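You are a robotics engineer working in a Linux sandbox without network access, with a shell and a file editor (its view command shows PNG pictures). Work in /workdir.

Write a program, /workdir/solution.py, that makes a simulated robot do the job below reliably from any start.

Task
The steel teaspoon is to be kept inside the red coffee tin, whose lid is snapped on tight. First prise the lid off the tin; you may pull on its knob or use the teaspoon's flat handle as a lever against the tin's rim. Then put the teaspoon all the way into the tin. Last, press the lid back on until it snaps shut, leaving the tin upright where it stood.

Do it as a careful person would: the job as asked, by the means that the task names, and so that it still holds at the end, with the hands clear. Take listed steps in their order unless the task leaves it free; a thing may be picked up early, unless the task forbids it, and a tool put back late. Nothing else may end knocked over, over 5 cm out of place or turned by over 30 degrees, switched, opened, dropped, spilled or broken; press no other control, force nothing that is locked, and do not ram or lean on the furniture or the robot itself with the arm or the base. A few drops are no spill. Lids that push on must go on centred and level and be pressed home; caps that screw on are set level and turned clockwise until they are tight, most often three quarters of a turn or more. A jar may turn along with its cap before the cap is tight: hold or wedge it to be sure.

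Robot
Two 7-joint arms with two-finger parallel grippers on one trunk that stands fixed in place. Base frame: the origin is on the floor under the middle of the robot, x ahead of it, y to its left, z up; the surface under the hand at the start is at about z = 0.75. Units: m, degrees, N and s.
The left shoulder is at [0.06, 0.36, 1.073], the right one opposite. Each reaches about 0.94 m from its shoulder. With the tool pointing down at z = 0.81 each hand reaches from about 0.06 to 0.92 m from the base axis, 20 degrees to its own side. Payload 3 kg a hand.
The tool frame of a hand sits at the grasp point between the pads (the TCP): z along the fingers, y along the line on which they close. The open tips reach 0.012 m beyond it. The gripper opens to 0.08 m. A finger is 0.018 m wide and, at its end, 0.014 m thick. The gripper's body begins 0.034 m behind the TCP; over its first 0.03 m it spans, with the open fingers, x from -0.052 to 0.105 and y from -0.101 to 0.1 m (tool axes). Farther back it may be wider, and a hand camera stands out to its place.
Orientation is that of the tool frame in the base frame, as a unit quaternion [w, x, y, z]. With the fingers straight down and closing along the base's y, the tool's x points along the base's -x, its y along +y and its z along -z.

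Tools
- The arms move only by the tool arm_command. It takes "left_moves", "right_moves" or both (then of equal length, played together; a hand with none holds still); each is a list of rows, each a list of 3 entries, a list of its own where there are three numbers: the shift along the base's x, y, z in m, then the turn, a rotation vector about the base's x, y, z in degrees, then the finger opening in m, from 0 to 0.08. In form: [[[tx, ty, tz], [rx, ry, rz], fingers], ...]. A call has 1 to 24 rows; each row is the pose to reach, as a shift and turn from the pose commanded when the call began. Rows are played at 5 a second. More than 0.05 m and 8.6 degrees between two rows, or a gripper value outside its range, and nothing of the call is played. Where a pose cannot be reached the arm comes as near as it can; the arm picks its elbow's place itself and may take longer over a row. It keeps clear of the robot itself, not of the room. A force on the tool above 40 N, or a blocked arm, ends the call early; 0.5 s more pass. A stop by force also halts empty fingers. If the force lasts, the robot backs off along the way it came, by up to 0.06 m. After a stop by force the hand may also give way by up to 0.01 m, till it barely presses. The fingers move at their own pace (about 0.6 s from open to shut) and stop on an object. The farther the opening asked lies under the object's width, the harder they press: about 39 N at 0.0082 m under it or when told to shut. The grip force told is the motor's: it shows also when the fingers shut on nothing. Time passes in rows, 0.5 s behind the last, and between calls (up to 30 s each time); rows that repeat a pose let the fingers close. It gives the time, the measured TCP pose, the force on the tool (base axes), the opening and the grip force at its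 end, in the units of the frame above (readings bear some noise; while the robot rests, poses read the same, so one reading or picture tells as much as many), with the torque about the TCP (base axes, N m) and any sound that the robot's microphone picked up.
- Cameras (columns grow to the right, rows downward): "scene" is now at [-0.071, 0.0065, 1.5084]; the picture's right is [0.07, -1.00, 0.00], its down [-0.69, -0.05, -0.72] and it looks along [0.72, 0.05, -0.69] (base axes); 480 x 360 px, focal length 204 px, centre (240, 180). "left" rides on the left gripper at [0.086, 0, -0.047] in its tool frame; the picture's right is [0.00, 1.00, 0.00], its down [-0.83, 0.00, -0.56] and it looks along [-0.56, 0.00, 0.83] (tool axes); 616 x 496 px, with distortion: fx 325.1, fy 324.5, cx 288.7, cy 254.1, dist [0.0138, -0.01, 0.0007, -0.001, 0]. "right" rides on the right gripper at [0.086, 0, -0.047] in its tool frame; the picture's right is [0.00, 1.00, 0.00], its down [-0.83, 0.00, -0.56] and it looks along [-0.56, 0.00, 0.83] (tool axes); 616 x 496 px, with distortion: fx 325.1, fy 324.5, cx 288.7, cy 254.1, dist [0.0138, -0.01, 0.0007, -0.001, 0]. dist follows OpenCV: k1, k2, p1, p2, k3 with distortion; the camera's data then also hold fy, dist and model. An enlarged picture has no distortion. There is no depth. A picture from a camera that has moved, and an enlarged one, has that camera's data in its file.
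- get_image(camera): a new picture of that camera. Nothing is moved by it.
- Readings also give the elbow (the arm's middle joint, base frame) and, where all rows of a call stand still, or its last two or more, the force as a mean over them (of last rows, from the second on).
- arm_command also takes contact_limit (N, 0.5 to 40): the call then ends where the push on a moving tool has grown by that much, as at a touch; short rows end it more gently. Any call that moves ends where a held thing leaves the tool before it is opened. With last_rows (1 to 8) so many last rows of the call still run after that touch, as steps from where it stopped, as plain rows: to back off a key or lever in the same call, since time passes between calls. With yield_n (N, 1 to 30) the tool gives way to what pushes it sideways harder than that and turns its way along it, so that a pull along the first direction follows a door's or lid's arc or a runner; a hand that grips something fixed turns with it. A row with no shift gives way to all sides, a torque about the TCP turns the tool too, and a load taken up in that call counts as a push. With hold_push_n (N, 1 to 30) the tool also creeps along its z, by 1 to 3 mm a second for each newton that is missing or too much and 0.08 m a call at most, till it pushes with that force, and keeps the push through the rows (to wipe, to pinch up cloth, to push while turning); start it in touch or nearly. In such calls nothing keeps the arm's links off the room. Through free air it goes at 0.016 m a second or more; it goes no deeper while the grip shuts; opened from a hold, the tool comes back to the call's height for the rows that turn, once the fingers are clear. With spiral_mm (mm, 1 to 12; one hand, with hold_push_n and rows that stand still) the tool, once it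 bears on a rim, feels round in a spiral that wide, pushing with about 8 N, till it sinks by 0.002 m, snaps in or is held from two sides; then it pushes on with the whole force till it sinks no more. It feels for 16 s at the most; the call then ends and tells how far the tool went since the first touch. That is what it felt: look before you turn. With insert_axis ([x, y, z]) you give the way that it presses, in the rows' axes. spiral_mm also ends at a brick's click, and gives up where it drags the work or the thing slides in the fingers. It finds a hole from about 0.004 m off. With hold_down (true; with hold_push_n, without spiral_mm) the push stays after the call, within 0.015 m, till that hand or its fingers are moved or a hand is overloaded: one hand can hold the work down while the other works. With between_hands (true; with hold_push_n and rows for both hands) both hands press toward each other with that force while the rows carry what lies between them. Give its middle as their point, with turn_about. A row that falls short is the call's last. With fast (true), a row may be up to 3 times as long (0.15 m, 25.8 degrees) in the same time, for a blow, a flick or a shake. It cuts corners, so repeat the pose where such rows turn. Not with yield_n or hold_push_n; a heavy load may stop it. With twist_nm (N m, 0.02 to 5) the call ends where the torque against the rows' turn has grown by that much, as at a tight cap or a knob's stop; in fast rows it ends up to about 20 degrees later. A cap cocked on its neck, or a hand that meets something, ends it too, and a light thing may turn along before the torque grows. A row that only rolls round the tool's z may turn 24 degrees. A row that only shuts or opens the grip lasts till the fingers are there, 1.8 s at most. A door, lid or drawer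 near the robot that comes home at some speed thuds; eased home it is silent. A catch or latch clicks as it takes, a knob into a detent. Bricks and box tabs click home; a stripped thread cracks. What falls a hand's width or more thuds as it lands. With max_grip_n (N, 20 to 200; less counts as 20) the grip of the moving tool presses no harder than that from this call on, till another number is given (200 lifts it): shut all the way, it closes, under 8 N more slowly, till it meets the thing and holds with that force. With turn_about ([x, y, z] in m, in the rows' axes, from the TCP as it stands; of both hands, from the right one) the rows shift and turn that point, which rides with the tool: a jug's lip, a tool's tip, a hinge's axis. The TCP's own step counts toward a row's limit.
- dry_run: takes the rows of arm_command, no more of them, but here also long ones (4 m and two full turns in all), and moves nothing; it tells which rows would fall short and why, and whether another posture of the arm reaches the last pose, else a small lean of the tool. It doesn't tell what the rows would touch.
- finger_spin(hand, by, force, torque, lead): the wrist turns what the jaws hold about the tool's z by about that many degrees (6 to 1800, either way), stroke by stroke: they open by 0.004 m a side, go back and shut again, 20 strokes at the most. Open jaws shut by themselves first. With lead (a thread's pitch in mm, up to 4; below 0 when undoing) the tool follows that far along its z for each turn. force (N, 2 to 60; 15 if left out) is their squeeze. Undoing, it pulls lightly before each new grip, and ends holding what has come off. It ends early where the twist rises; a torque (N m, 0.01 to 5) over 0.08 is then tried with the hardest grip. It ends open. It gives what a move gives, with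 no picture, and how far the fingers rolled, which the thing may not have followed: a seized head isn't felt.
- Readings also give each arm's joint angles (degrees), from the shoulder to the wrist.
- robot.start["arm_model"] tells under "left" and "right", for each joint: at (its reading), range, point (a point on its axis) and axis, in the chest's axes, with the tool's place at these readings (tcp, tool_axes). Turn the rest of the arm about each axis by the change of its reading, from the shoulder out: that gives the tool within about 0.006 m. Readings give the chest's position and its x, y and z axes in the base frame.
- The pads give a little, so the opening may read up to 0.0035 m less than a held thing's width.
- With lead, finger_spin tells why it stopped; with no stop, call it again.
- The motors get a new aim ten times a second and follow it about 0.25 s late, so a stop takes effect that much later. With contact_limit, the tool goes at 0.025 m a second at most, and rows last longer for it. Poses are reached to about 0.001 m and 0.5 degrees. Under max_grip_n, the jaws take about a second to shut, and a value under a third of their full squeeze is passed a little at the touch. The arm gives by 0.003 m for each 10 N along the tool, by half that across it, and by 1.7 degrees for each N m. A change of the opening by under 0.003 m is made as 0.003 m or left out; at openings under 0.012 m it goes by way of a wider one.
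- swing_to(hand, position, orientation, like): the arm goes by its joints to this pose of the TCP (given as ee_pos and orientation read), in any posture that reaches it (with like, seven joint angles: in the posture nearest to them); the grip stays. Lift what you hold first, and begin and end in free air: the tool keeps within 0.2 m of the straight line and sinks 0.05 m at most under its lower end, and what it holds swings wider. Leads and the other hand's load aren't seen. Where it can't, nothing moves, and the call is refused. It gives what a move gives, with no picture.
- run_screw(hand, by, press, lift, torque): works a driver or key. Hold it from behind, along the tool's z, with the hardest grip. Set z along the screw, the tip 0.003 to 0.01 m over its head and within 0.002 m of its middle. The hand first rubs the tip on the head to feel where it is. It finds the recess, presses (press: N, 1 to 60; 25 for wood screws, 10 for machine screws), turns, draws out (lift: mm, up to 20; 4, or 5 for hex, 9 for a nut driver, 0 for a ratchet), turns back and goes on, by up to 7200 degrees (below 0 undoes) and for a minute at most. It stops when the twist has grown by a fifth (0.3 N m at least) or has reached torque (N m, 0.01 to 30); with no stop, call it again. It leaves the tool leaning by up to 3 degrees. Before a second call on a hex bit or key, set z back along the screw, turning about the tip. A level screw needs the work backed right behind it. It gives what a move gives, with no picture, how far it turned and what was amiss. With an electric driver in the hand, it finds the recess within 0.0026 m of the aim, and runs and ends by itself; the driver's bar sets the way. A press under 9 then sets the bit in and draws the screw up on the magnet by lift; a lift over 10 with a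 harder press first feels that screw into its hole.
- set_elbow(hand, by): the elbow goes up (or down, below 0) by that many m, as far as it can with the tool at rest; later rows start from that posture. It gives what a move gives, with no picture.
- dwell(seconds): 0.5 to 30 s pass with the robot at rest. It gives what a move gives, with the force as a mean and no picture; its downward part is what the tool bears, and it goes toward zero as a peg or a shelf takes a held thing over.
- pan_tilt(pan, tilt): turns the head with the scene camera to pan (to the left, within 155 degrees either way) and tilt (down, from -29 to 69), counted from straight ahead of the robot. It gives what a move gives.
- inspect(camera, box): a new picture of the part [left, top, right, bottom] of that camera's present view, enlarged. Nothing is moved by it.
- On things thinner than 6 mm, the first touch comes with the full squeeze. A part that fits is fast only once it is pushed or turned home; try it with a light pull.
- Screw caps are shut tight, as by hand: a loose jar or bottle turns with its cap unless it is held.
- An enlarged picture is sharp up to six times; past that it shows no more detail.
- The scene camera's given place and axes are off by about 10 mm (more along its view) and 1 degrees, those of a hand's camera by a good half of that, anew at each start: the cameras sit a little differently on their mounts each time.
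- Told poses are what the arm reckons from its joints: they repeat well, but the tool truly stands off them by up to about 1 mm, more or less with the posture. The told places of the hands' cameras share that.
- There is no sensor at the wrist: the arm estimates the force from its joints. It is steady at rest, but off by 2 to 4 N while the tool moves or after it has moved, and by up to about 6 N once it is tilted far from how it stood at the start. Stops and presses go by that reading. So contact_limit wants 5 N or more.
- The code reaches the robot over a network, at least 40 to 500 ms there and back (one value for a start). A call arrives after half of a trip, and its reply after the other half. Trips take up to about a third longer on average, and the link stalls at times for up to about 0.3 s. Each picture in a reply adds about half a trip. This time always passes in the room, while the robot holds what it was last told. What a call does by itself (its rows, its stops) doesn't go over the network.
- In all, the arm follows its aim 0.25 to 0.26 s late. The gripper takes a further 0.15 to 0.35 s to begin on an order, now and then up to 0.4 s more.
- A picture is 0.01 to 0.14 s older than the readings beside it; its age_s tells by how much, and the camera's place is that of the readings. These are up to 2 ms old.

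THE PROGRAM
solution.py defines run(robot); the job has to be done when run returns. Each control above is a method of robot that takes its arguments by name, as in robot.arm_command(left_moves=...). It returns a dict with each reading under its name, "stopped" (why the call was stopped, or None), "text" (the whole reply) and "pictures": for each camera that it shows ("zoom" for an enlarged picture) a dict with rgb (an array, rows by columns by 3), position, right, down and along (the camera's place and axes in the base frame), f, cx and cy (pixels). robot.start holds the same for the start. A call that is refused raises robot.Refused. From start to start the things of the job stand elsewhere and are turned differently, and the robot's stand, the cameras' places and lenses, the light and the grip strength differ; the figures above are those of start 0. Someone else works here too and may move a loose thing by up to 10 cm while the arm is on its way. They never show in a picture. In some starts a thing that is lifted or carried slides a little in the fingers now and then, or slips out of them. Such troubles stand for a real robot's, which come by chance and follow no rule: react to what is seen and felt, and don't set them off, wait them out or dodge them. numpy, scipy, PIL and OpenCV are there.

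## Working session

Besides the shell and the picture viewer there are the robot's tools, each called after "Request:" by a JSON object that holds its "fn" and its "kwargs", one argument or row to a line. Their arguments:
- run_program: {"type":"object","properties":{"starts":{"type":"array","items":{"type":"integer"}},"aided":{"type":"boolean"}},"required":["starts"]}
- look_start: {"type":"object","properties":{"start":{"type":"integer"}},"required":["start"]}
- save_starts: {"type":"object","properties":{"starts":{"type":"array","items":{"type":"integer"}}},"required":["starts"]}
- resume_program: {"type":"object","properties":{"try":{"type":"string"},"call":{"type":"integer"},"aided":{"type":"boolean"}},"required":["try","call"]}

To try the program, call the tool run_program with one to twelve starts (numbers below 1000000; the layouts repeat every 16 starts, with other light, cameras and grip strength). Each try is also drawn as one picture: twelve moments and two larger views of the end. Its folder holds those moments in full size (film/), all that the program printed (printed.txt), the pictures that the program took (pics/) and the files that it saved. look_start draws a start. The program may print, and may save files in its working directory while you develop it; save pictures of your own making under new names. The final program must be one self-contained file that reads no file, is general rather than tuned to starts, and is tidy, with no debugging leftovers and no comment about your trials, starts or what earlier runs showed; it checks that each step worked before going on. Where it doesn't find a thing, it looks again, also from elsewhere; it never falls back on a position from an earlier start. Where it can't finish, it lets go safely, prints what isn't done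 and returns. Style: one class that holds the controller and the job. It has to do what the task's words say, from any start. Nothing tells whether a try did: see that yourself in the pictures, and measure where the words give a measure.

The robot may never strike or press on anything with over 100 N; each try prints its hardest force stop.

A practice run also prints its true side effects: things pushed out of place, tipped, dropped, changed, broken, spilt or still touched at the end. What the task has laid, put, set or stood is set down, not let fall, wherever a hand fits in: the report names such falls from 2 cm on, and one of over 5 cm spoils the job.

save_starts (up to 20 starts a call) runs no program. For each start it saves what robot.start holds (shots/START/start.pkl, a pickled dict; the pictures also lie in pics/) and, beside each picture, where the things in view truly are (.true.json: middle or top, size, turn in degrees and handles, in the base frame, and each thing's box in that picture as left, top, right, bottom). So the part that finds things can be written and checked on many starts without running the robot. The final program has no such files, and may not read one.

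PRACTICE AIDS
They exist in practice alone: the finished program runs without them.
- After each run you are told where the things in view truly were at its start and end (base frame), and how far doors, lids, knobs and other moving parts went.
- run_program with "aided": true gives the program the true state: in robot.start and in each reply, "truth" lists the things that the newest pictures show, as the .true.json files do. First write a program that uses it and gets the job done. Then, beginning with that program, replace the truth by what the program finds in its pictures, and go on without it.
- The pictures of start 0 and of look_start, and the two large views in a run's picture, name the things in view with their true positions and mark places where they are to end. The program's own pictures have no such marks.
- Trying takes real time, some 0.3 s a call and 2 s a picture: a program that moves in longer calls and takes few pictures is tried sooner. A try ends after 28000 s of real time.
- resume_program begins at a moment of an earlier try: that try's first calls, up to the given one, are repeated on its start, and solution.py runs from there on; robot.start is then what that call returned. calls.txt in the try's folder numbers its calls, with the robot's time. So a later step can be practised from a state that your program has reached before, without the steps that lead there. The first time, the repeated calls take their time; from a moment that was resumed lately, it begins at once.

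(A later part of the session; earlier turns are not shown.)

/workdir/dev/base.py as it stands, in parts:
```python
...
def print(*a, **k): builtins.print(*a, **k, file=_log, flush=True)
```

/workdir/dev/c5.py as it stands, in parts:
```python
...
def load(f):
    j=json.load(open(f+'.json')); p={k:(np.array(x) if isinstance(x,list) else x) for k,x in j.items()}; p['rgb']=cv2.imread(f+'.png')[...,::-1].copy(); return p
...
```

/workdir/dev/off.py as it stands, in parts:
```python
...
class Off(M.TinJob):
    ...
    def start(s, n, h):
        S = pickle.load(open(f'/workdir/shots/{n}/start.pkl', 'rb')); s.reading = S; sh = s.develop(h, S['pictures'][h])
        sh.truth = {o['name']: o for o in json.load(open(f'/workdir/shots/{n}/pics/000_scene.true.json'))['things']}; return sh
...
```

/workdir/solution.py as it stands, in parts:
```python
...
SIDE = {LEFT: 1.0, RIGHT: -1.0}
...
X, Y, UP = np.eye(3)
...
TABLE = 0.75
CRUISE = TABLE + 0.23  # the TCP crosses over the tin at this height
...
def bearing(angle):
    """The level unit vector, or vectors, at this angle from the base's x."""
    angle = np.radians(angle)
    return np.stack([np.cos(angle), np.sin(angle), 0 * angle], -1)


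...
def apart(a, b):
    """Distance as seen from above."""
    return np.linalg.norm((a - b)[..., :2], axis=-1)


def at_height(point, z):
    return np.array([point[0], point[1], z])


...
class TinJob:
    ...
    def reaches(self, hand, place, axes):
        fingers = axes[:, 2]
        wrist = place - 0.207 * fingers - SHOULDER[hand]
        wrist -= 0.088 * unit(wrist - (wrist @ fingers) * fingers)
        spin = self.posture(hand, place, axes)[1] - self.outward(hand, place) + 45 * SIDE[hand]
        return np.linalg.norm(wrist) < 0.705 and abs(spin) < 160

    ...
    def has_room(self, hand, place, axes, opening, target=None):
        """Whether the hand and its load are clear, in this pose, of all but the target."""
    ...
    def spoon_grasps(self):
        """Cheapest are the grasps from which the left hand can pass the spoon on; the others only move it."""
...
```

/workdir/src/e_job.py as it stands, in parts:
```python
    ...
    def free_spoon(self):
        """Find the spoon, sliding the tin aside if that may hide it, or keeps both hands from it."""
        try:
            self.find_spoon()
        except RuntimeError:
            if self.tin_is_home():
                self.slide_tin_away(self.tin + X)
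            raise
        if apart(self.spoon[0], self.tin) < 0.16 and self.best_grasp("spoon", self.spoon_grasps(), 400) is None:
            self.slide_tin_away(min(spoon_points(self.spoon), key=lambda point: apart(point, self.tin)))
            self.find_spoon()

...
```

View /workdir/my/m.png

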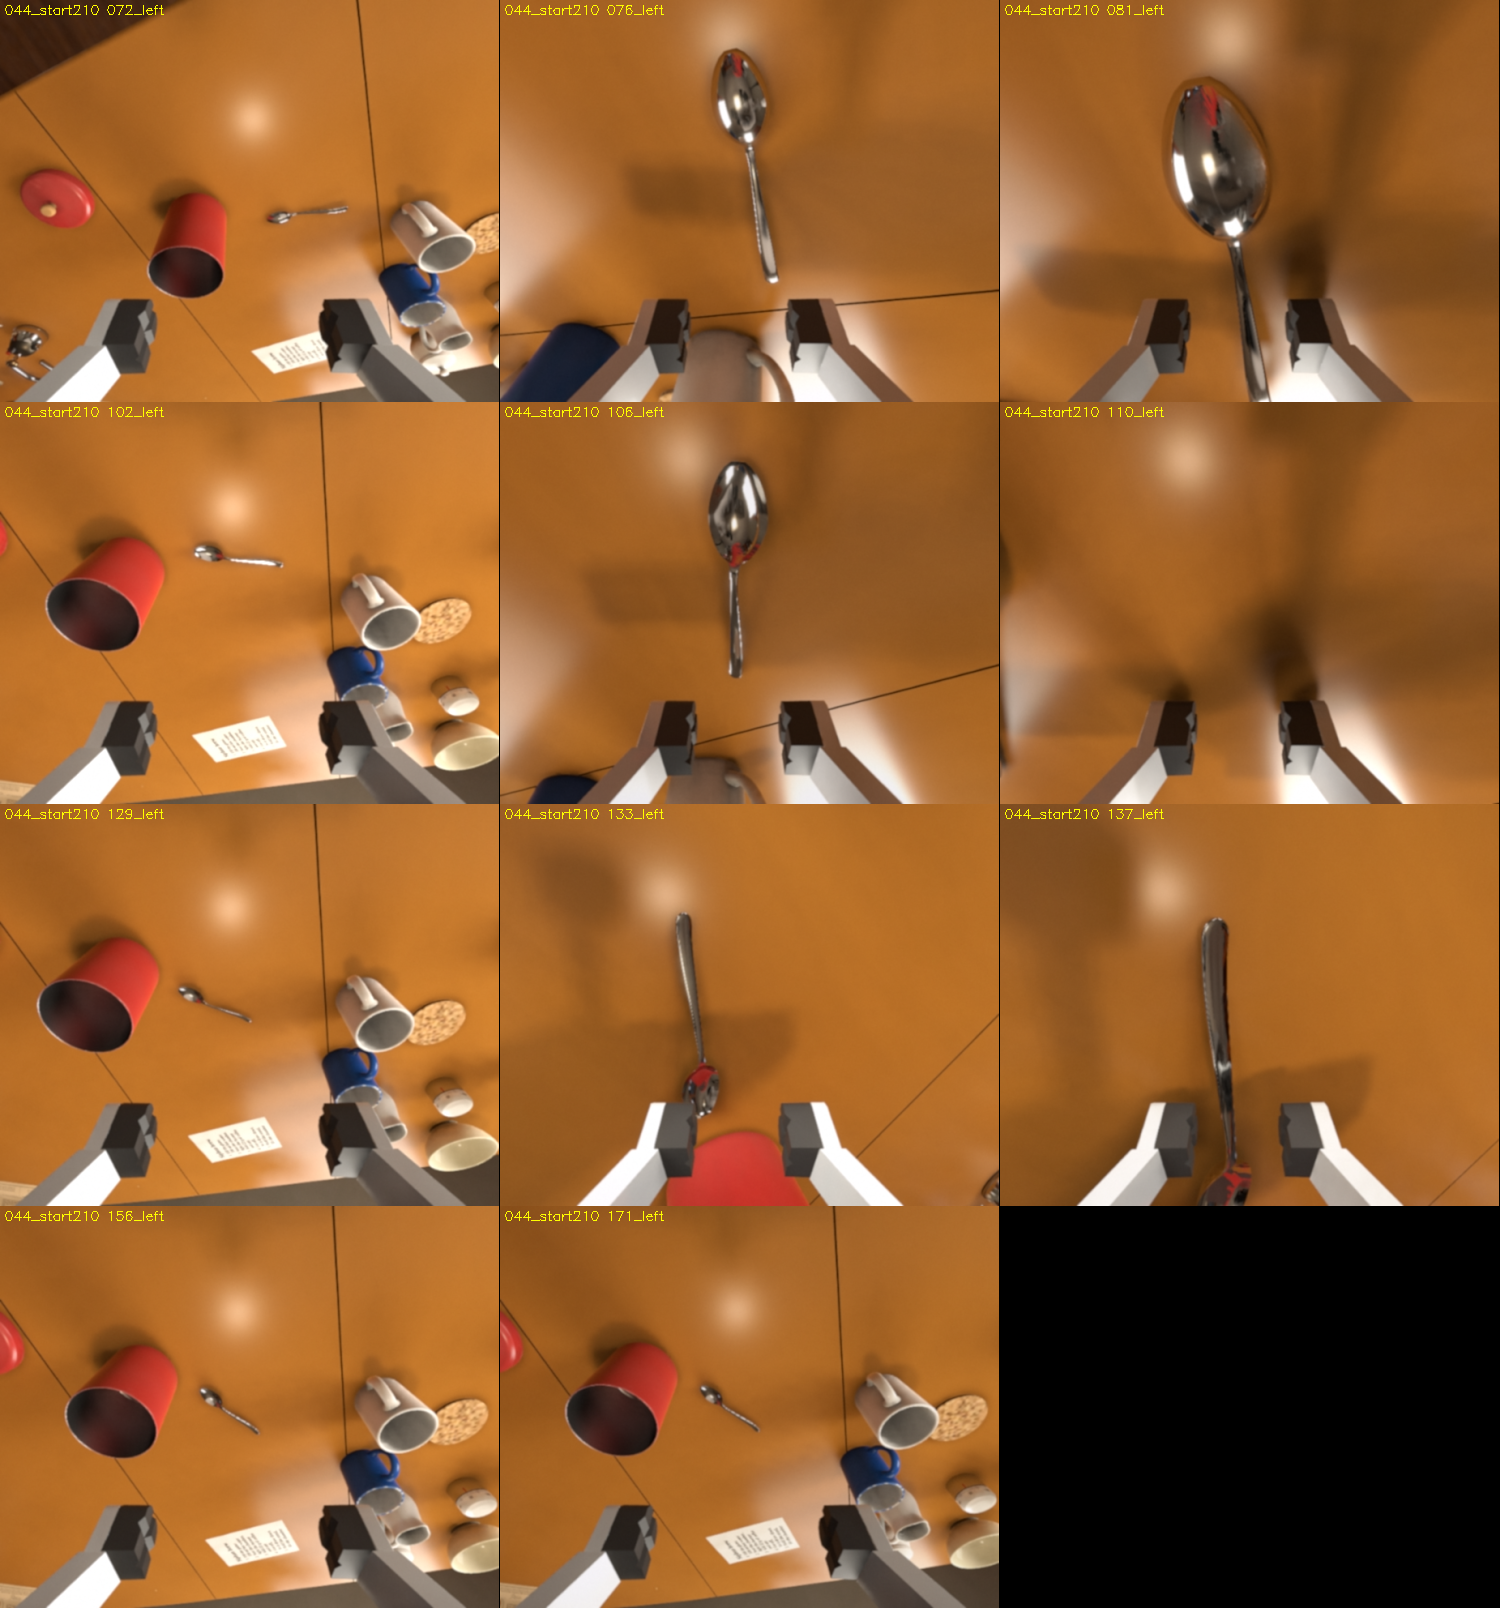

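```bash
cd /workdir && cat mk.sh dev/wrap.py; echo ------; cat dev/stuck.py | head -60; echo -----; cat dev/resume.py | head -60; cat dev/log.sh
```

```text
#!/bin/sh
cd /workdir
if [ $# -eq 0 ]; then
  cat src/*.py | python3 -c "
import re,sys
t=sys.stdin.read()
t=t.replace('    def note(self, *words):\n        pass\n\n','')
t=re.sub(r'(?m)^ *self\.note\(.*\n','',t)
sys.stdout.write(t)" > solution.py
else
  cat src/*.py > solution.py; for n in "$@"; do cat dev/$n.py >> solution.py; done
fi
python3 -m py_compile solution.py && wc -l solution.py


# ---- development wrapper
import builtins, pickle, traceback, time as _time
np.set_printoptions(precision=4, suppress=True, linewidth=170)
_log = open('log.txt', 'w')
def _say(*a): builtins.print(*a, file=_log, flush=True)
class Dev(TinJob):
    def __init__(s, robot):
        s.truth = {}; s.n = 0; s.calls = 0; s.depth = 0; s.take(robot.start); super().__init__(robot)
    def take(s, rep):
        t = rep.get('truth')
        if t:
            if isinstance(t, dict): t = t.get('things', t)
            if isinstance(t, dict): t = [o for v in t.values() for o in (v['things'] if isinstance(v, dict) else v)]
            for o in t: s.truth[o['name']] = o
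    def note(s, *w): _say('   ' * s.depth + '  .', *[np.round(x, 4) if isinstance(x, (float, np.floating)) else x for x in w])
    def call(s, tool, **kw):
        s.calls += 1
        try: rep = super().call(tool, **kw)
        except RuntimeError:
            s.note(f'#{s.calls}', s.reading.get('stopped')); raise
        s.take(rep)
        extra = [l for l in rep['text'].split('\n') if l.startswith(('heard', 'stopped')) and 'None' not in l or 'out of reach' in l]
        if extra: s.note(f'#{s.calls}', ' | '.join(extra)[:150])
        return rep
    def develop(s, hand, pic):
        sh = super().develop(hand, pic); s.n += 1
        cv2.imwrite(f's{s.n:03d}.png', pic['rgb'][..., ::-1])
        pickle.dump(dict(cam=hand, pic={k: v for k, v in pic.items() if k != 'rgb'}, read={k: v for k, v in s.reading.items() if k not in ('pictures', 'arm_model')}, truth=dict(s.truth),
                         state={k: getattr(s, k) for k in ('mount', 'table_colour', 'tin', 'lid', 'spoon', 'shut', 'table_edge')}), open(f's{s.n:03d}.pkl', 'wb'))
        T = ' '.join(f"{n[-3:]}{o['centre']}/{o['yaw']:.0f}/{o['tilt']}" for n, o in s.truth.items() if n in ('red coffee tin', 'coffee tin lid', 'teaspoon'))
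        s.note(f'shot {s.n} {hand} #{s.calls}', s.pose(hand)[0], T)
        return sh
def _trace(name):
    def f(s, *a, **k):
        _say('   ' * s.depth + f"{name} t={s.reading['clock']:.0f} #{s.calls}", *[x for x in a if isinstance(x, (str, float, int))]); s.depth += 1
        try: return getattr(TinJob, name)(s, *a, **k)
        except RuntimeError as e:
            if not getattr(e, 'told', 0): e.told = 1; s.note('!!!', e, *[(h, s.pose(h)[0], s.width(h)) for h in SIDE])
            raise
        finally:
            s.depth -= 1
            if name == 'grip': s.note('width', s.width(a[0]))
    setattr(Dev, name, f)
for _n in 'prepare open_tin stow_spoon close_tin withdraw search approach set_down take_lid turn_lid_over seat_lid press_lid take_spoon slide_tin let_go pass_spoon lower_spoon grip'.split(): _trace(_n)
def run(robot):
    job = Dev(robot); t = _time.process_time()
    try: job.run()
    except SystemExit: pass
    except Exception: builtins.print(traceback.format_exc()); _say(traceback.format_exc())
    builtins.print(f"t={job.reading['clock']:.0f} calls={job.calls} shots={job.n} cpu={_time.process_time() - t:.0f}")
------
import cv2, numpy as np
def run(robot):
    def shot(n, rep):
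        r = robot.get_image(camera='right')
        t = r.get('truth'); t = t.get('things', t) if isinstance(t, dict) else t
        if isinstance(t, dict): t = [o for v in t.values() for o in (v['things'] if isinstance(v, dict) else v)]
        print(n, [(o['centre'], o['yaw'], o['tilt']) for o in t if o['name'] == 'teaspoon'], rep['right_ee_pos'], rep['right_grip_width'], rep['right_contact_force'], rep['stopped'], [l for l in rep['text'].split('\n') if 'heard' in l])
    go = lambda rows, **k: robot.arm_command(right_moves=rows, **k)
    shot('open', go([[[0, 0, 0], [0, 0, 0], 0.02]] * 5))
    for depth in (0.003, 0.006, 0.01):
        shot('down', go([[[0, 0, -depth * k / 4], [0, 0, 0], 0.02] for k in (1, 2, 3, 4)], contact_limit=8))
        shot('up', go([[[0, 0, depth + 0.01], [0, 0, 0], 0.02]]))
        go([[[0, 0, -0.01], [0, 0, 0], 0.02]])
-----
class _Proxy:
    def __init__(s, robot):
        s.r = robot; s.start = dict(robot.dwell(seconds=0.5)); s.start['pictures'] = {}
        for h in SIDE:
            rep = robot.get_image(camera=h); s.start['pictures'][h] = rep['pictures'][h]
    def __getattr__(s, n): return getattr(s.r, n)
_init = Dev.__init__
def _init2(s, robot):
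    _init(s, _Proxy(robot)); s.shut = False
    s.tin = np.array([0.757, -0.008, TABLE]); s.lid = np.array([0.58, -0.061, 0.787]), -UP
Dev.__init__ = _init2
#!/bin/sh
# log.sh RUN FROM-PATTERN [lines]
sed -n "/$2/,\$p" /workdir/runs/$1/log.txt | sed -E 's/tin\[[^]]*\]\/-?[0-9]+\/0 //; s/the force on the tool changed.*/touch/; s/; the commanded.*//; s/array//g' | cut -c1-190 | head -${3:-100}
```

```bash
cd /workdir && cp solution.py my/sol_044.py && cat > dev/t30.py <<'E'
import sys; sys.path.insert(0,'/workdir')
import numpy as np, solution as S
from solution import *
j = TinJob.__new__(TinJob)
j.load = dict.fromkeys(SIDE); j.tin = np.array([0.77,-0.003,TABLE]); j.lid = np.array([0.644,-0.2,TABLE]), UP
j.table_edge = 0.44; j.vain_grasps = []; j.is_clear = lambda p: True
j.spoon = np.array([0.875,0.112,TABLE]), bearing(-152)
G = j.spoon_grasps()
print(len(G), sum(np.isfinite(g.cost) for g in G))
ok = [g for g in G if np.isfinite(g.cost) and j.reaches(g.hand, g.place, g.axes) and j.reaches(g.hand, at_height(g.place, CRUISE), g.axes)]
print('reach', len(ok))
ok2 = [g for g in ok if j.has_room(*g[:4], 'spoon')]
print('room', len(ok2))
for g in sorted(ok2, key=lambda g: g.cost)[:20]: print(g.hand, g.place.round(3), g.axes[:,2].round(2), g.axes[:,0].round(2), round(g.cost))
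print(apart(j.spoon[0], j.tin))
E
python3 dev/t30.py
```

```text
1008 834
reach 43
room 0
0.15572411502397437
```

```bash
cd /workdir && cp -r src src_v5 && grep -n "0.16 and self.best_grasp" src/e_job.py && sed -i 's/apart(self.spoon\[0\], self.tin) < 0.16 and self.best_grasp/apart(self.spoon[0], self.tin) < 0.24 and self.best_grasp/' src/e_job.py && ./mk.sh wrap
```

```text
314:        if apart(self.spoon[0], self.tin) < 0.16 and self.best_grasp("spoon", self.spoon_grasps(), 400) is None:
1325 solution.py
```

Request:
{"fn": "run_program", "kwargs": {
  "starts": [210],
  "aided": true
}}

```text
start 210: the program ran to its end; ended at 273 s after 149 calls; force stops 0; side effects: none; picture: runs/045_start210/film.png
truly, at the start (base frame, m): red coffee tin middle [0.77, -0.003, 0.817], turned 33.0 degrees; teaspoon middle [0.559, 0.118, 0.757], turned 123.0 degrees; coffee tin lid middle [0.77, -0.003, 0.893], turned 33.0 degrees
truly, at the end (base frame, m): red coffee tin middle [0.77, -0.003, 0.817], turned 33.0 degrees; teaspoon middle [0.768, -0.001, 0.806], turned 37.0 degrees
Mishap: the spoon slipped out of the right hand.
Mishap: the spoon slipped out of the left hand.
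The spoon is in the shut tin.
t=273 calls=149 shots=34 cpu=11
```

```bash
cd /workdir && cat > dev/res210.py <<'E'
class _Proxy:
    def __init__(s, robot):
        s.r = robot; s.start = dict(robot.dwell(seconds=0.5)); s.start['pictures'] = {}
        for h in SIDE:
            rep = robot.get_image(camera=h); s.start['pictures'][h] = rep['pictures'][h]
    def __getattr__(s, n): return getattr(s.r, n)
_init = Dev.__init__
def _init2(s, robot):
    _init(s, _Proxy(robot)); s.shut = False; s.spoon_lifted = True
    s.tin = s.tin_home = np.array([0.77, -0.003, TABLE]); s.lid = np.array([0.644, -0.2, TABLE]), UP
Dev.__init__ = _init2
E
./mk.sh wrap res210
```

```text
1336 solution.py
```

Request:
{"fn": "resume_program", "kwargs": {
  "try": "044_start210",
  "call": 131,
  "aided": true
}}

```text
start 210: the program ran to its end; ended at 488 s after 137 calls; force stops 0; side effects: none; picture: runs/046_start210/film.png
truly, at the start (base frame, m): red coffee tin middle [0.77, -0.003, 0.817], turned 33.0 degrees; teaspoon middle [0.559, 0.118, 0.757], turned 123.0 degrees; coffee tin lid middle [0.77, -0.003, 0.893], turned 33.0 degrees
truly, at the end (base frame, m): red coffee tin middle [0.769, -0.001, 0.817], turned 32.0 degrees; teaspoon middle [0.769, 0.0, 0.806], turned 34.0 degrees
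truly, parts that move: gas knob turns from 0 (shut) to 120 (open) degrees: 0 at the start, 0 to 0 on the way, 0 at the end
The spoon is in the shut tin.
t=488 calls=134 shots=31 cpu=9
```

Request:
{"fn": "resume_program", "kwargs": {
  "try": "044_start210",
  "call": 94,
  "aided": true
}}

```text
start 210: the program ran to its end; ended at 358 s after 104 calls; force stops 0; side effects: none; picture: runs/047_start210/film.png
truly, at the start (base frame, m): red coffee tin middle [0.77, -0.003, 0.817], turned 33.0 degrees; teaspoon middle [0.559, 0.118, 0.757], turned 123.0 degrees; coffee tin lid middle [0.77, -0.003, 0.893], turned 33.0 degrees
truly, at the end (base frame, m): red coffee tin middle [0.77, -0.003, 0.817], turned 33.0 degrees; teaspoon middle [0.769, -0.001, 0.806], turned 40.0 degrees
truly, parts that move: gas knob turns from 0 (shut) to 120 (open) degrees: 0 at the start, 0 to 0 on the way, 0 at the end
The spoon is in the shut tin.
t=358 calls=101 shots=23 cpu=8
```

```bash
cd /workdir && dev/log.sh 046_start210 prepare 70; echo ======; dev/log.sh 047_start210 prepare 60; P=runs/044_start210/pics; python3 - <<'E'
import json,glob
for n in ('129','133','137'):
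    d=json.load(open(f'/workdir/runs/044_start210/pics/{n}_left.json')); print(n,{k:d[k] for k in d if k in('position','right','down','along')})
E
```

```text
prepare t=247 #0
     . shot 3 left #1 [0.4803 0.3588 1.1228] oon[0.875, 0.112, 0.757]/-152/13 lid[0.644, -0.2, 0.772]/33/0
     . shot 4 right #3 [ 0.4798 -0.3598  1.1223] oon[0.875, 0.112, 0.757]/-152/13 lid[0.644, -0.2, 0.772]/33/0
     . edge 0.485
     . spoon 0.8463 [   0.8707    0.1116 -152.5       1.    ]
stow_spoon t=249 #3
   open_tin t=249 #3
      search t=249 #3 tin
           . shot 5 right #5 [ 0.6675 -0.0539  1.0902] oon[0.875, 0.112, 0.757]/-152/13 lid[0.644, -0.2, 0.772]/33/0
           . tin still [ 0.7717 -0.0044  0.75  ] 0.9302
      search t=253 #5 lid
           . shot 6 right #7 [ 0.5868 -0.2152  1.0898] oon[0.875, 0.112, 0.757]/-152/13 lid[0.644, -0.2, 0.772]/33/0
           . lid (([ 0.6465, -0.2018,  0.7503]), ([-0.0069,  0.0034,  1.    ])) 0.9443
     . shot 7 right #11 [ 0.7287 -0.0252  0.9854] oon[0.875, 0.112, 0.757]/-152/13 lid[0.644, -0.2, 0.772]/33/0
     . in tin 0.0
   take_spoon t=265 #11
      search t=265 #11 spoon
           . shot 8 left #15 [0.7101 0.16   1.0904] oon[0.875, 0.112, 0.757]/-152/13 lid[0.644, -0.2, 0.772]/33/0
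           . spoon 0.9573 [   0.8745    0.1138 -150.        1.    ]
      slide_tin t=274 #15
         approach t=274 #15 tin
              . shot 9 right #19 [0.7482 0.0423 0.9544] oon[0.875, 0.112, 0.757]/-152/13 lid[0.644, -0.2, 0.772]/33/0
              . tin still [ 0.7704 -0.0035  0.75  ] 0.9568
              . shot 10 right #23 [0.747  0.0431 0.879 ] oon[0.875, 0.112, 0.757]/-152/13 lid[0.644, -0.2, 0.772]/33/0
              . tin still [ 0.7705 -0.0034  0.75  ] 0.9803
           . wall 0.0042
         search t=295 #26 tin
              . shot 11 right #29 [ 0.6716 -0.1164  1.0896] oon[0.875, 0.112, 0.757]/-152/13 lid[0.644, -0.2, 0.772]/33/0
              . tin still [ 0.7266 -0.0911  0.75  ] 0.8924
           . slid [0.1144 2.4493 0.    ]
      search t=298 #29 spoon
           . shot 12 left #32 [0.7115 0.1627 1.0897] oon[0.875, 0.112, 0.757]/-152/13 lid[0.644, -0.2, 0.772]/33/0
           . spoon 0.9372 [   0.8752    0.1136 -150.5       1.    ]
      approach t=302 #32 spoon
           . shot 13 left #35 [0.8337 0.0894 0.8408] oon[0.875, 0.112, 0.757]/-152/13 lid[0.644, -0.2, 0.772]/33/0
           . spoon 0.9313 [   0.8784    0.1134 -149.5       1.    ]
           . shot 14 left #39 [0.8372 0.089  0.7659] oon[0.875, 0.112, 0.757]/-152/13 lid[0.644, -0.2, 0.772]/33/0
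           . still 0.0
      grip t=315 #39 left spoon 0.0006 0.036
        . width 0.0267
      set_down t=318 #41 left
           . #44 stopped in row 7 (left hand): touch
      search t=331 #46 spoon
           . shot 15 left #49 [0.6282 0.1785 1.0902] oon[0.676, 0.165, 0.757]/-141/18 lid[0.644, -0.2, 0.772]/33/0
           . spoon 0.915 [   0.676     0.1674 -143.        1.    ]
      approach t=337 #49 spoon
           . shot 16 left #52 [0.6759 0.1676 0.838 ] oon[0.676, 0.165, 0.757]/-141/18 lid[0.644, -0.2, 0.772]/33/0
           . spoon 0.991 [   0.677     0.1658 -144.        1.    ]
           . shot 17 left #56 [0.6773 0.1653 0.7639] oon[0.676, 0.165, 0.757]/-141/18 lid[0.644, -0.2, 0.772]/33/0
           . still 0.0
      grip t=347 #56 left spoon 0.0006 0.019999999999999997
        . width 0.005
   pass_spoon t=351 #58
        . pass [0.645 0.16  0.85 ]
      grip t=363 #63 right spoon 0.0006 0.012
        . width 0.0023
        . unwind left [-124.3, 38.0, 133.3, 134.9, -27.1, 74.6, 23.6]
        . unwound left [-0.2, -24.2, 0.3, 135.8, -0.1, 68.5, 0.2]
   lower_spoon t=380 #69
        . shot 18 right #72 [ 0.6851 -0.1081  1.0412] oon[0.702, -0.093, 0.984]/28/87 lid[0.644, -0.2, 0.772]/33/0
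        . tin still [ 0.7263 -0.0908  0.75  ] 0.9271
        . #75 stopped in row 11 (right hand): touch
        . let go [ 0.0002 -0.0004  0.0055]
     . shot 19 right #84 [ 0.682  -0.1092  0.9846] oon[0.725, -0.089, 0.806]/34/49 lid[0.644, -0.2, 0.772]/33/0
     . in tin 0.1773
withdraw t=410 #84
     . unwind right [-133.0, 33.2, 140.0, 135.4, -21.6, 72.3, 18.9]
     . unwound right [-0.2, -24.6, 0.3, 136.2, -0.1, 68.1, 0.1]
search t=423 #87 tin
     . shot 20 right #89 [ 0.6711 -0.114   1.0897] oon[0.725, -0.089, 0.806]/34/49 lid[0.644, -0.2, 0.772]/33/0
======
prepare t=170 #0
     . shot 3 left #1 [0.48   0.3596 1.123 ] oon[0.87, 0.118, 0.757]/-137/13 lid[0.644, -0.2, 0.772]/33/0
     . shot 4 right #3 [ 0.4801 -0.3593  1.1231] oon[0.87, 0.118, 0.757]/-137/13 lid[0.644, -0.2, 0.772]/33/0
     . edge 0.485
     . spoon 0.5131 [   0.8684    0.1174 -137.        1.    ]
stow_spoon t=172 #3
   open_tin t=172 #3
      search t=172 #3 tin
           . shot 5 right #5 [ 0.6676 -0.0546  1.0898] oon[0.87, 0.118, 0.757]/-137/13 lid[0.644, -0.2, 0.772]/33/0
           . tin still [ 0.7715 -0.0039  0.75  ] 0.9391
      search t=176 #5 lid
           . shot 6 right #7 [ 0.5857 -0.2165  1.0898] oon[0.87, 0.118, 0.757]/-137/13 lid[0.644, -0.2, 0.772]/33/0
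           . lid (([ 0.6457, -0.2011,  0.7504]), ([-0.0096, -0.0058,  0.9999])) 0.9395
     . shot 7 right #11 [ 0.7281 -0.0252  0.9846] oon[0.87, 0.118, 0.757]/-137/13 lid[0.644, -0.2, 0.772]/33/0
     . in tin 0.0
   take_spoon t=186 #11
      search t=186 #11 spoon
           . unwind right [-65.5, -44.6, 52.4, 133.8, 34.6, 79.5, -29.6]
           . unwound right [-0.2, -24.2, 0.2, 135.9, -0.1, 68.5, 0.0]
           . shot 8 left #16 [0.6926 0.1128 1.0908] oon[0.87, 0.118, 0.757]/-137/13 lid[0.644, -0.2, 0.772]/33/0
           . spoon 0.9347 [   0.8711    0.1193 -135.5       1.    ]
      approach t=200 #16 spoon
           . shot 9 left #19 [0.8698 0.1186 0.8468] oon[0.87, 0.118, 0.757]/-137/13 lid[0.644, -0.2, 0.772]/33/0
           . spoon 0.9027 [   0.8714    0.1174 -134.        1.    ]
           . shot 10 left #23 [0.8694 0.1179 0.7733] oon[0.87, 0.118, 0.757]/-137/13 lid[0.644, -0.2, 0.772]/33/0
           . still 0.125
      grip t=212 #23 left spoon 0.0006 0.019999999999999997
        . width 0.0015
      set_down t=216 #25 left
           . #28 stopped in row 6 (left hand): touch
      search t=229 #30 spoon
           . shot 11 left #33 [0.6319 0.175  1.0905] oon[0.683, 0.163, 0.757]/-152/13 lid[0.644, -0.2, 0.772]/33/0
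           . spoon 0.7959 [   0.6839    0.1639 -149.5       1.    ]
      approach t=235 #33 spoon
           . shot 12 left #36 [0.6836 0.164  0.8381] oon[0.683, 0.163, 0.757]/-152/13 lid[0.644, -0.2, 0.772]/33/0
           . spoon 0.9882 [   0.684     0.1621 -150.5       1.    ]
           . shot 13 left #40 [0.6842 0.1619 0.7631] oon[0.683, 0.163, 0.757]/-152/13 lid[0.644, -0.2, 0.772]/33/0
           . still 0.0
      grip t=245 #40 left spoon 0.0006 0.019799999999999998
        . width 0.0048
   pass_spoon t=249 #42
        . pass [0.665 0.12  0.85 ]
      grip t=260 #47 right spoon 0.0006 0.012
        . width 0.0023
        . unwind left [-128.7, 35.4, 136.7, 135.2, -24.5, 73.1, 20.8]
        . unwound left [-0.2, -24.4, 0.1, 136.0, 0.0, 68.4, -0.2]
   lower_spoon t=278 #53
        . shot 14 right #56 [ 0.7318 -0.0238  1.0406] oon[0.748, -0.008, 0.985]/29/88 lid[0.644, -0.2, 0.772]/33/0
        . tin still [ 0.7703 -0.0036  0.75  ] 0.9348
        . #59 stopped in row 12 (right hand): touch
        . let go [0.0006 0.0006 0.0046]
     . shot 15 right #68 [ 0.7272 -0.0252  0.9852] oon[0.769, -0.002, 0.806]/40/51 lid[0.644, -0.2, 0.772]/33/0
     . in tin 0.1807
close_tin t=308 #68
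   search t=308 #68 tin
        . shot 16 right #71 [ 0.6682 -0.0554  1.0894] oon[0.769, -0.002, 0.806]/40/51 lid[0.644, -0.2, 0.772]/33/0
        . tin still [ 0.7712 -0.0043  0.75  ] 0.9339
   search t=315 #71 lid
        . shot 17 right #73 [ 0.5873 -0.2174  1.0894] oon[0.769, -0.002, 0.806]/40/51 lid[0.644, -0.2, 0.772]/33/0
        . lid (([ 0.6461, -0.2014,  0.7505]), ([-0.0045,  0.0019,  1.    ])) 0.9446
129 {'position': [0.6365, 0.2106, 1.1378], 'right': [0.2518, 0.9677, 0.0058], 'down': [0.7981, -0.2111, 0.5643], 'along': [0.5474, -0.1374, -0.8255]}
133 {'position': [0.9145, 0.1887, 0.9085], 'right': [0.6469, -0.6953, 0.3131], 'down': [-0.7563, -0.5325, 0.3803], 'along': [-0.0978, -0.4827, -0.8703]}
137 {'position': [0.913, 0.1869, 0.8323], 'right': [0.6649, -0.6722, 0.3258], 'down': [-0.7423, -0.546, 0.3884], 'along': [-0.0832, -0.5001, -0.862]}
```

```bash
cd /workdir && ./mk.sh && diff my/sol_044.py solution.py
```

```text
1251 solution.py
1066c1066
<         if apart(self.spoon[0], self.tin) < 0.16 and self.best_grasp("spoon", self.spoon_grasps(), 400) is None:
---
>         if apart(self.spoon[0], self.tin) < 0.24 and self.best_grasp("spoon", self.spoon_grasps(), 400) is None:
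```

Request:
{"fn": "run_program", "kwargs": {
  "starts": [212,213,214,215,216,217,218,219,220,221,222,223]
}}

```text
start 212: the program ran to its end; ended at 163 s after 90 calls; force stops 0; side effects: none; picture: runs/048_start212/film.png
truly, at the start (base frame, m): red coffee tin middle [0.776, -0.119, 0.817], turned 176.0 degrees; teaspoon middle [0.591, 0.087, 0.757], turned 78.0 degrees; coffee tin lid middle [0.776, -0.119, 0.893], turned 176.0 degrees
truly, at the end (base frame, m): red coffee tin middle [0.776, -0.119, 0.817], turned 176.0 degrees; teaspoon middle [0.766, -0.122, 0.815], turned 29.0 degrees; coffee tin lid middle [0.776, -0.119, 0.893], turned -170.0 degrees
truly, parts that move: gas knob turns from 0 (shut) to 120 (open) degrees: 0 at the start, 0 to 0 on the way, 0 at the end; igniter button slides from 0 (shut) to 4 (open) mm: -0 at the start, -0 to -0 on the way, -0 at the end
The spoon is in the shut tin.

start 213: the program ran to its end; ended at 160 s after 92 calls; force stops 0; side effects: none; picture: runs/048_start213/film.png
truly, at the start (base frame, m): red coffee tin middle [0.857, -0.034, 0.817], turned -65.0 degrees; teaspoon middle [0.558, 0.044, 0.757], turned -100.0 degrees
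truly, at the end (base frame, m): red coffee tin middle [0.857, -0.035, 0.817], turned -65.0 degrees; teaspoon middle [0.855, -0.042, 0.812], turned 46.0 degrees
truly, parts that move: gas knob turns from 0 (shut) to 120 (open) degrees: 0 at the start, 0 to 0 on the way, 0 at the end; igniter button slides from 0 (shut) to 4 (open) mm: -0 at the start, -0 to -0 on the way, -0 at the end
The spoon is in the shut tin.

start 214: the program ran to its end; ended at 154 s after 91 calls; force stops 0; side effects: none; picture: runs/048_start214/film.png
truly, at the start (base frame, m): red coffee tin middle [0.821, -0.022, 0.817], turned 67.0 degrees; teaspoon middle [0.544, 0.136, 0.757], turned 51.0 degrees; coffee tin lid middle [0.821, -0.022, 0.893], turned 67.0 degrees
truly, at the end (base frame, m): red coffee tin middle [0.821, -0.022, 0.817], turned 67.0 degrees; teaspoon middle [0.815, -0.03, 0.814], turned 31.0 degrees
truly, parts that move: gas knob turns from 0 (shut) to 120 (open) degrees: 0 at the start, 0 to 0 on the way, 0 at the end; igniter button slides from 0 (shut) to 4 (open) mm: -0 at the start, -0 to -0 on the way, -0 at the end
Mishap: the lid slipped out of the right hand.
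The spoon is in the shut tin.

start 215: the program ran to its end; ended at 179 s after 107 calls; force stops 0; side effects: none; picture: runs/048_start215/film.png
truly, at the start (base frame, m): red coffee tin middle [0.674, -0.112, 0.817], turned -147.0 degrees; teaspoon middle [0.652, 0.106, 0.757], turned 109.0 degrees; coffee tin lid middle [0.674, -0.112, 0.893], turned -147.0 degrees
truly, at the end (base frame, m): red coffee tin middle [0.674, -0.112, 0.817], turned -147.0 degrees; teaspoon middle [0.674, -0.112, 0.807], turned 39.0 degrees; coffee tin lid middle [0.674, -0.112, 0.892], turned -128.0 degrees
truly, parts that move: gas knob turns from 0 (shut) to 120 (open) degrees: 0 at the start, 0 to 0 on the way, 0 at the end; igniter button slides from 0 (shut) to 4 (open) mm: -0 at the start, -0 to -0 on the way, -0 at the end
Mishap: the spoon is not where it was.
The spoon is in the shut tin.

start 216: the program ran to its end; ended at 147 s after 92 calls; force stops 0; side effects: none; picture: runs/048_start216/film.png
truly, at the start (base frame, m): red coffee tin middle [0.795, -0.126, 0.817], turned 171.0 degrees; teaspoon middle [0.759, 0.201, 0.757], turned -53.0 degrees; coffee tin lid middle [0.795, -0.126, 0.893], turned 171.0 degrees
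truly, at the end (base frame, m): red coffee tin middle [0.795, -0.126, 0.817], turned 171.0 degrees; teaspoon middle [0.789, -0.126, 0.808], turned 19.0 degrees
truly, parts that move: gas knob turns from 0 (shut) to 120 (open) degrees: 0 at the start, 0 to 0 on the way, 0 at the end; igniter button slides from 0 (shut) to 4 (open) mm: -0 at the start, -0 to -0 on the way, -0 at the end
The spoon is in the shut tin.

start 217: the program ran to its end; ended at 183 s after 93 calls; force stops 0; side effects: none; picture: runs/048_start217/film.png
truly, at the start (base frame, m): red coffee tin middle [0.84, -0.155, 0.817], turned -179.0 degrees; teaspoon middle [0.625, 0.001, 0.757], turned -134.0 degrees
truly, at the end (base frame, m): red coffee tin middle [0.84, -0.155, 0.817], turned -179.0 degrees; teaspoon middle [0.83, -0.162, 0.816], turned 9.0 degrees
truly, parts that move: gas knob turns from 0 (shut) to 120 (open) degrees: 0 at the start, 0 to 0 on the way, 0 at the end; igniter button slides from 0 (shut) to 4 (open) mm: -0 at the start, -0 to -0 on the way, -0 at the end
Mishap: the lid slipped out of the right hand.
The spoon is in the shut tin.

start 218: the program ran to its end; ended at 181 s after 111 calls; force stops 0; side effects: none; picture: runs/048_start218/film.png
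truly, at the start (base frame, m): red coffee tin middle [0.819, -0.147, 0.817], turned 33.0 degrees; teaspoon middle [0.56, 0.041, 0.757], turned -44.0 degrees
truly, at the end (base frame, m): red coffee tin middle [0.819, -0.147, 0.817], turned 33.0 degrees; teaspoon middle [0.82, -0.147, 0.806], turned 37.0 degrees
truly, parts that move: gas knob turns from 0 (shut) to 120 (open) degrees: 0 at the start, 0 to 0 on the way, 0 at the end; igniter button slides from 0 (shut) to 4 (open) mm: -0 at the start, -0 to -0 on the way, -0 at the end
Mishap: the spoon is not where it was.
The spoon is in the shut tin.

start 219: the program ran to its end; ended at 148 s after 91 calls; force stops 0; side effects: none; picture: runs/048_start219/film.png
truly, at the start (base frame, m): red coffee tin middle [0.697, -0.052, 0.817], turned -151.0 degrees; teaspoon middle [0.508, 0.042, 0.757], turned 123.0 degrees; coffee tin lid middle [0.697, -0.052, 0.893], turned -151.0 degrees
truly, at the end (base frame, m): red coffee tin middle [0.697, -0.052, 0.817], turned -151.0 degrees; teaspoon middle [0.692, -0.055, 0.809], turned 26.0 degrees; coffee tin lid middle [0.697, -0.052, 0.892], turned -136.0 degrees
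truly, parts that move: gas knob turns from 0 (shut) to 120 (open) degrees: 0 at the start, 0 to 0 on the way, 0 at the end; igniter button slides from 0 (shut) to 4 (open) mm: -0 at the start, -0 to -0 on the way, -0 at the end
The spoon is in the shut tin.

start 220: the program ran to its end; ended at 252 s after 150 calls; force stops 0; side effects: none; picture: runs/048_start220/film.png
truly, at the start (base frame, m): red coffee tin middle [0.634, -0.173, 0.817], turned 24.0 degrees; teaspoon middle [0.559, 0.148, 0.757], turned -35.0 degrees; coffee tin lid middle [0.634, -0.173, 0.893], turned 24.0 degrees
truly, at the end (base frame, m): red coffee tin middle [0.634, -0.173, 0.817], turned 24.0 degrees; teaspoon middle [0.625, -0.176, 0.814], turned 28.0 degrees; coffee tin lid middle [0.634, -0.173, 0.892], turned 28.0 degrees
truly, parts that move: gas knob turns from 0 (shut) to 120 (open) degrees: 0 at the start, 0 to 0 on the way, 0 at the end; igniter button slides from 0 (shut) to 4 (open) mm: -0 at the start, -0 to -0 on the way, -0 at the end
Mishap: the spoon slipped out of the left hand.
Mishap: the right hand did not get the spoon.
Mishap: the spoon slipped out of the left hand.
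The spoon is in the shut tin.

start 221: the program ran to its end; ended at 183 s after 92 calls; force stops 0; side effects: none; picture: runs/048_start221/film.png
truly, at the start (base frame, m): red coffee tin middle [0.755, -0.028, 0.817], turned 74.0 degrees; teaspoon middle [0.633, 0.073, 0.757], turned -91.0 degrees; coffee tin lid middle [0.755, -0.028, 0.893], turned 74.0 degrees; mug middle [0.8, 0.35, 0.797], turned -160.0 degrees
truly, at the end (base frame, m): red coffee tin middle [0.755, -0.028, 0.817], turned 74.0 degrees; teaspoon middle [0.755, -0.029, 0.806], turned 46.0 degrees
truly, parts that move: gas knob turns from 0 (shut) to 120 (open) degrees: 0 at the start, 0 to 0 on the way, 0 at the end; igniter button slides from 0 (shut) to 4 (open) mm: -0 at the start, -0 to -0 on the way, -0 at the end
The spoon is in the shut tin.

start 222: the program ran to its end; ended at 179 s after 108 calls; force stops 0; side effects: none; picture: runs/048_start222/film.png
truly, at the start (base frame, m): red coffee tin middle [0.758, -0.005, 0.817], turned 66.0 degrees; teaspoon middle [0.698, 0.17, 0.757], turned 142.0 degrees; coffee tin lid middle [0.758, -0.005, 0.893], turned 66.0 degrees; mug middle [0.85, 0.35, 0.797], turned -160.0 degrees
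truly, at the end (base frame, m): red coffee tin middle [0.758, -0.005, 0.817], turned 67.0 degrees; teaspoon middle [0.762, -0.007, 0.807], turned 53.0 degrees
truly, parts that move: gas knob turns from 0 (shut) to 120 (open) degrees: 0 at the start, 0 to 0 on the way, 0 at the end
Mishap: the spoon is not where it was.
The spoon is in the shut tin.

start 223: the program ran to its end; ended at 179 s after 90 calls; force stops 0; side effects: none; picture: runs/048_start223/film.png
truly, at the start (base frame, m): red coffee tin middle [0.639, -0.115, 0.817], turned 154.0 degrees; teaspoon middle [0.513, 0.065, 0.757], turned 96.0 degrees; coffee tin lid middle [0.639, -0.115, 0.893], turned 154.0 degrees
truly, at the end (base frame, m): red coffee tin middle [0.639, -0.115, 0.817], turned 154.0 degrees; teaspoon middle [0.629, -0.117, 0.814], turned 23.0 degrees; coffee tin lid middle [0.639, -0.115, 0.892], turned 147.0 degrees
truly, parts that move: gas knob turns from 0 (shut) to 120 (open) degrees: 0 at the start, 0 to 0 on the way, 0 at the end; igniter button slides from 0 (shut) to 4 (open) mm: -0 at the start, -0 to -0 on the way, -0 at the end
The spoon is in the shut tin.
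```

```bash
cd /workdir && cat > dev/ends.py <<'E'
import sys, glob, cv2, json, numpy as np, re
run = sys.argv[1]; tiles = []
for d in sorted(glob.glob(f'/workdir/runs/{run}_start*')):
    f = sorted(glob.glob(d + '/pics/*_right.png'))[-1]
    a = cv2.imread(f); a = cv2.resize(a[60:400, 120:460], (260, 260), interpolation=cv2.INTER_AREA)
    g = cv2.imread(sorted(glob.glob(d + '/film/*.png'))[-1]); h, w = g.shape[:2]
    g = cv2.resize(g[int(.12*h):int(.62*h), int(.4*w):int(.4*w)+int(.5*h)], (260, 260), interpolation=cv2.INTER_CUBIC)
    t = np.hstack([a, g]); cv2.putText(t, d.split('start')[1], (4, 18), 0, 0.6, (255, 255, 255), 2); tiles.append(t)
while len(tiles) % 3: tiles.append(0 * tiles[0])
cv2.imwrite('/workdir/my/ends.png', np.vstack([np.hstack(tiles[i:i+3]) for i in range(0, len(tiles), 3)]))
E
python3 dev/ends.py 048
```

```text
(no output)
```

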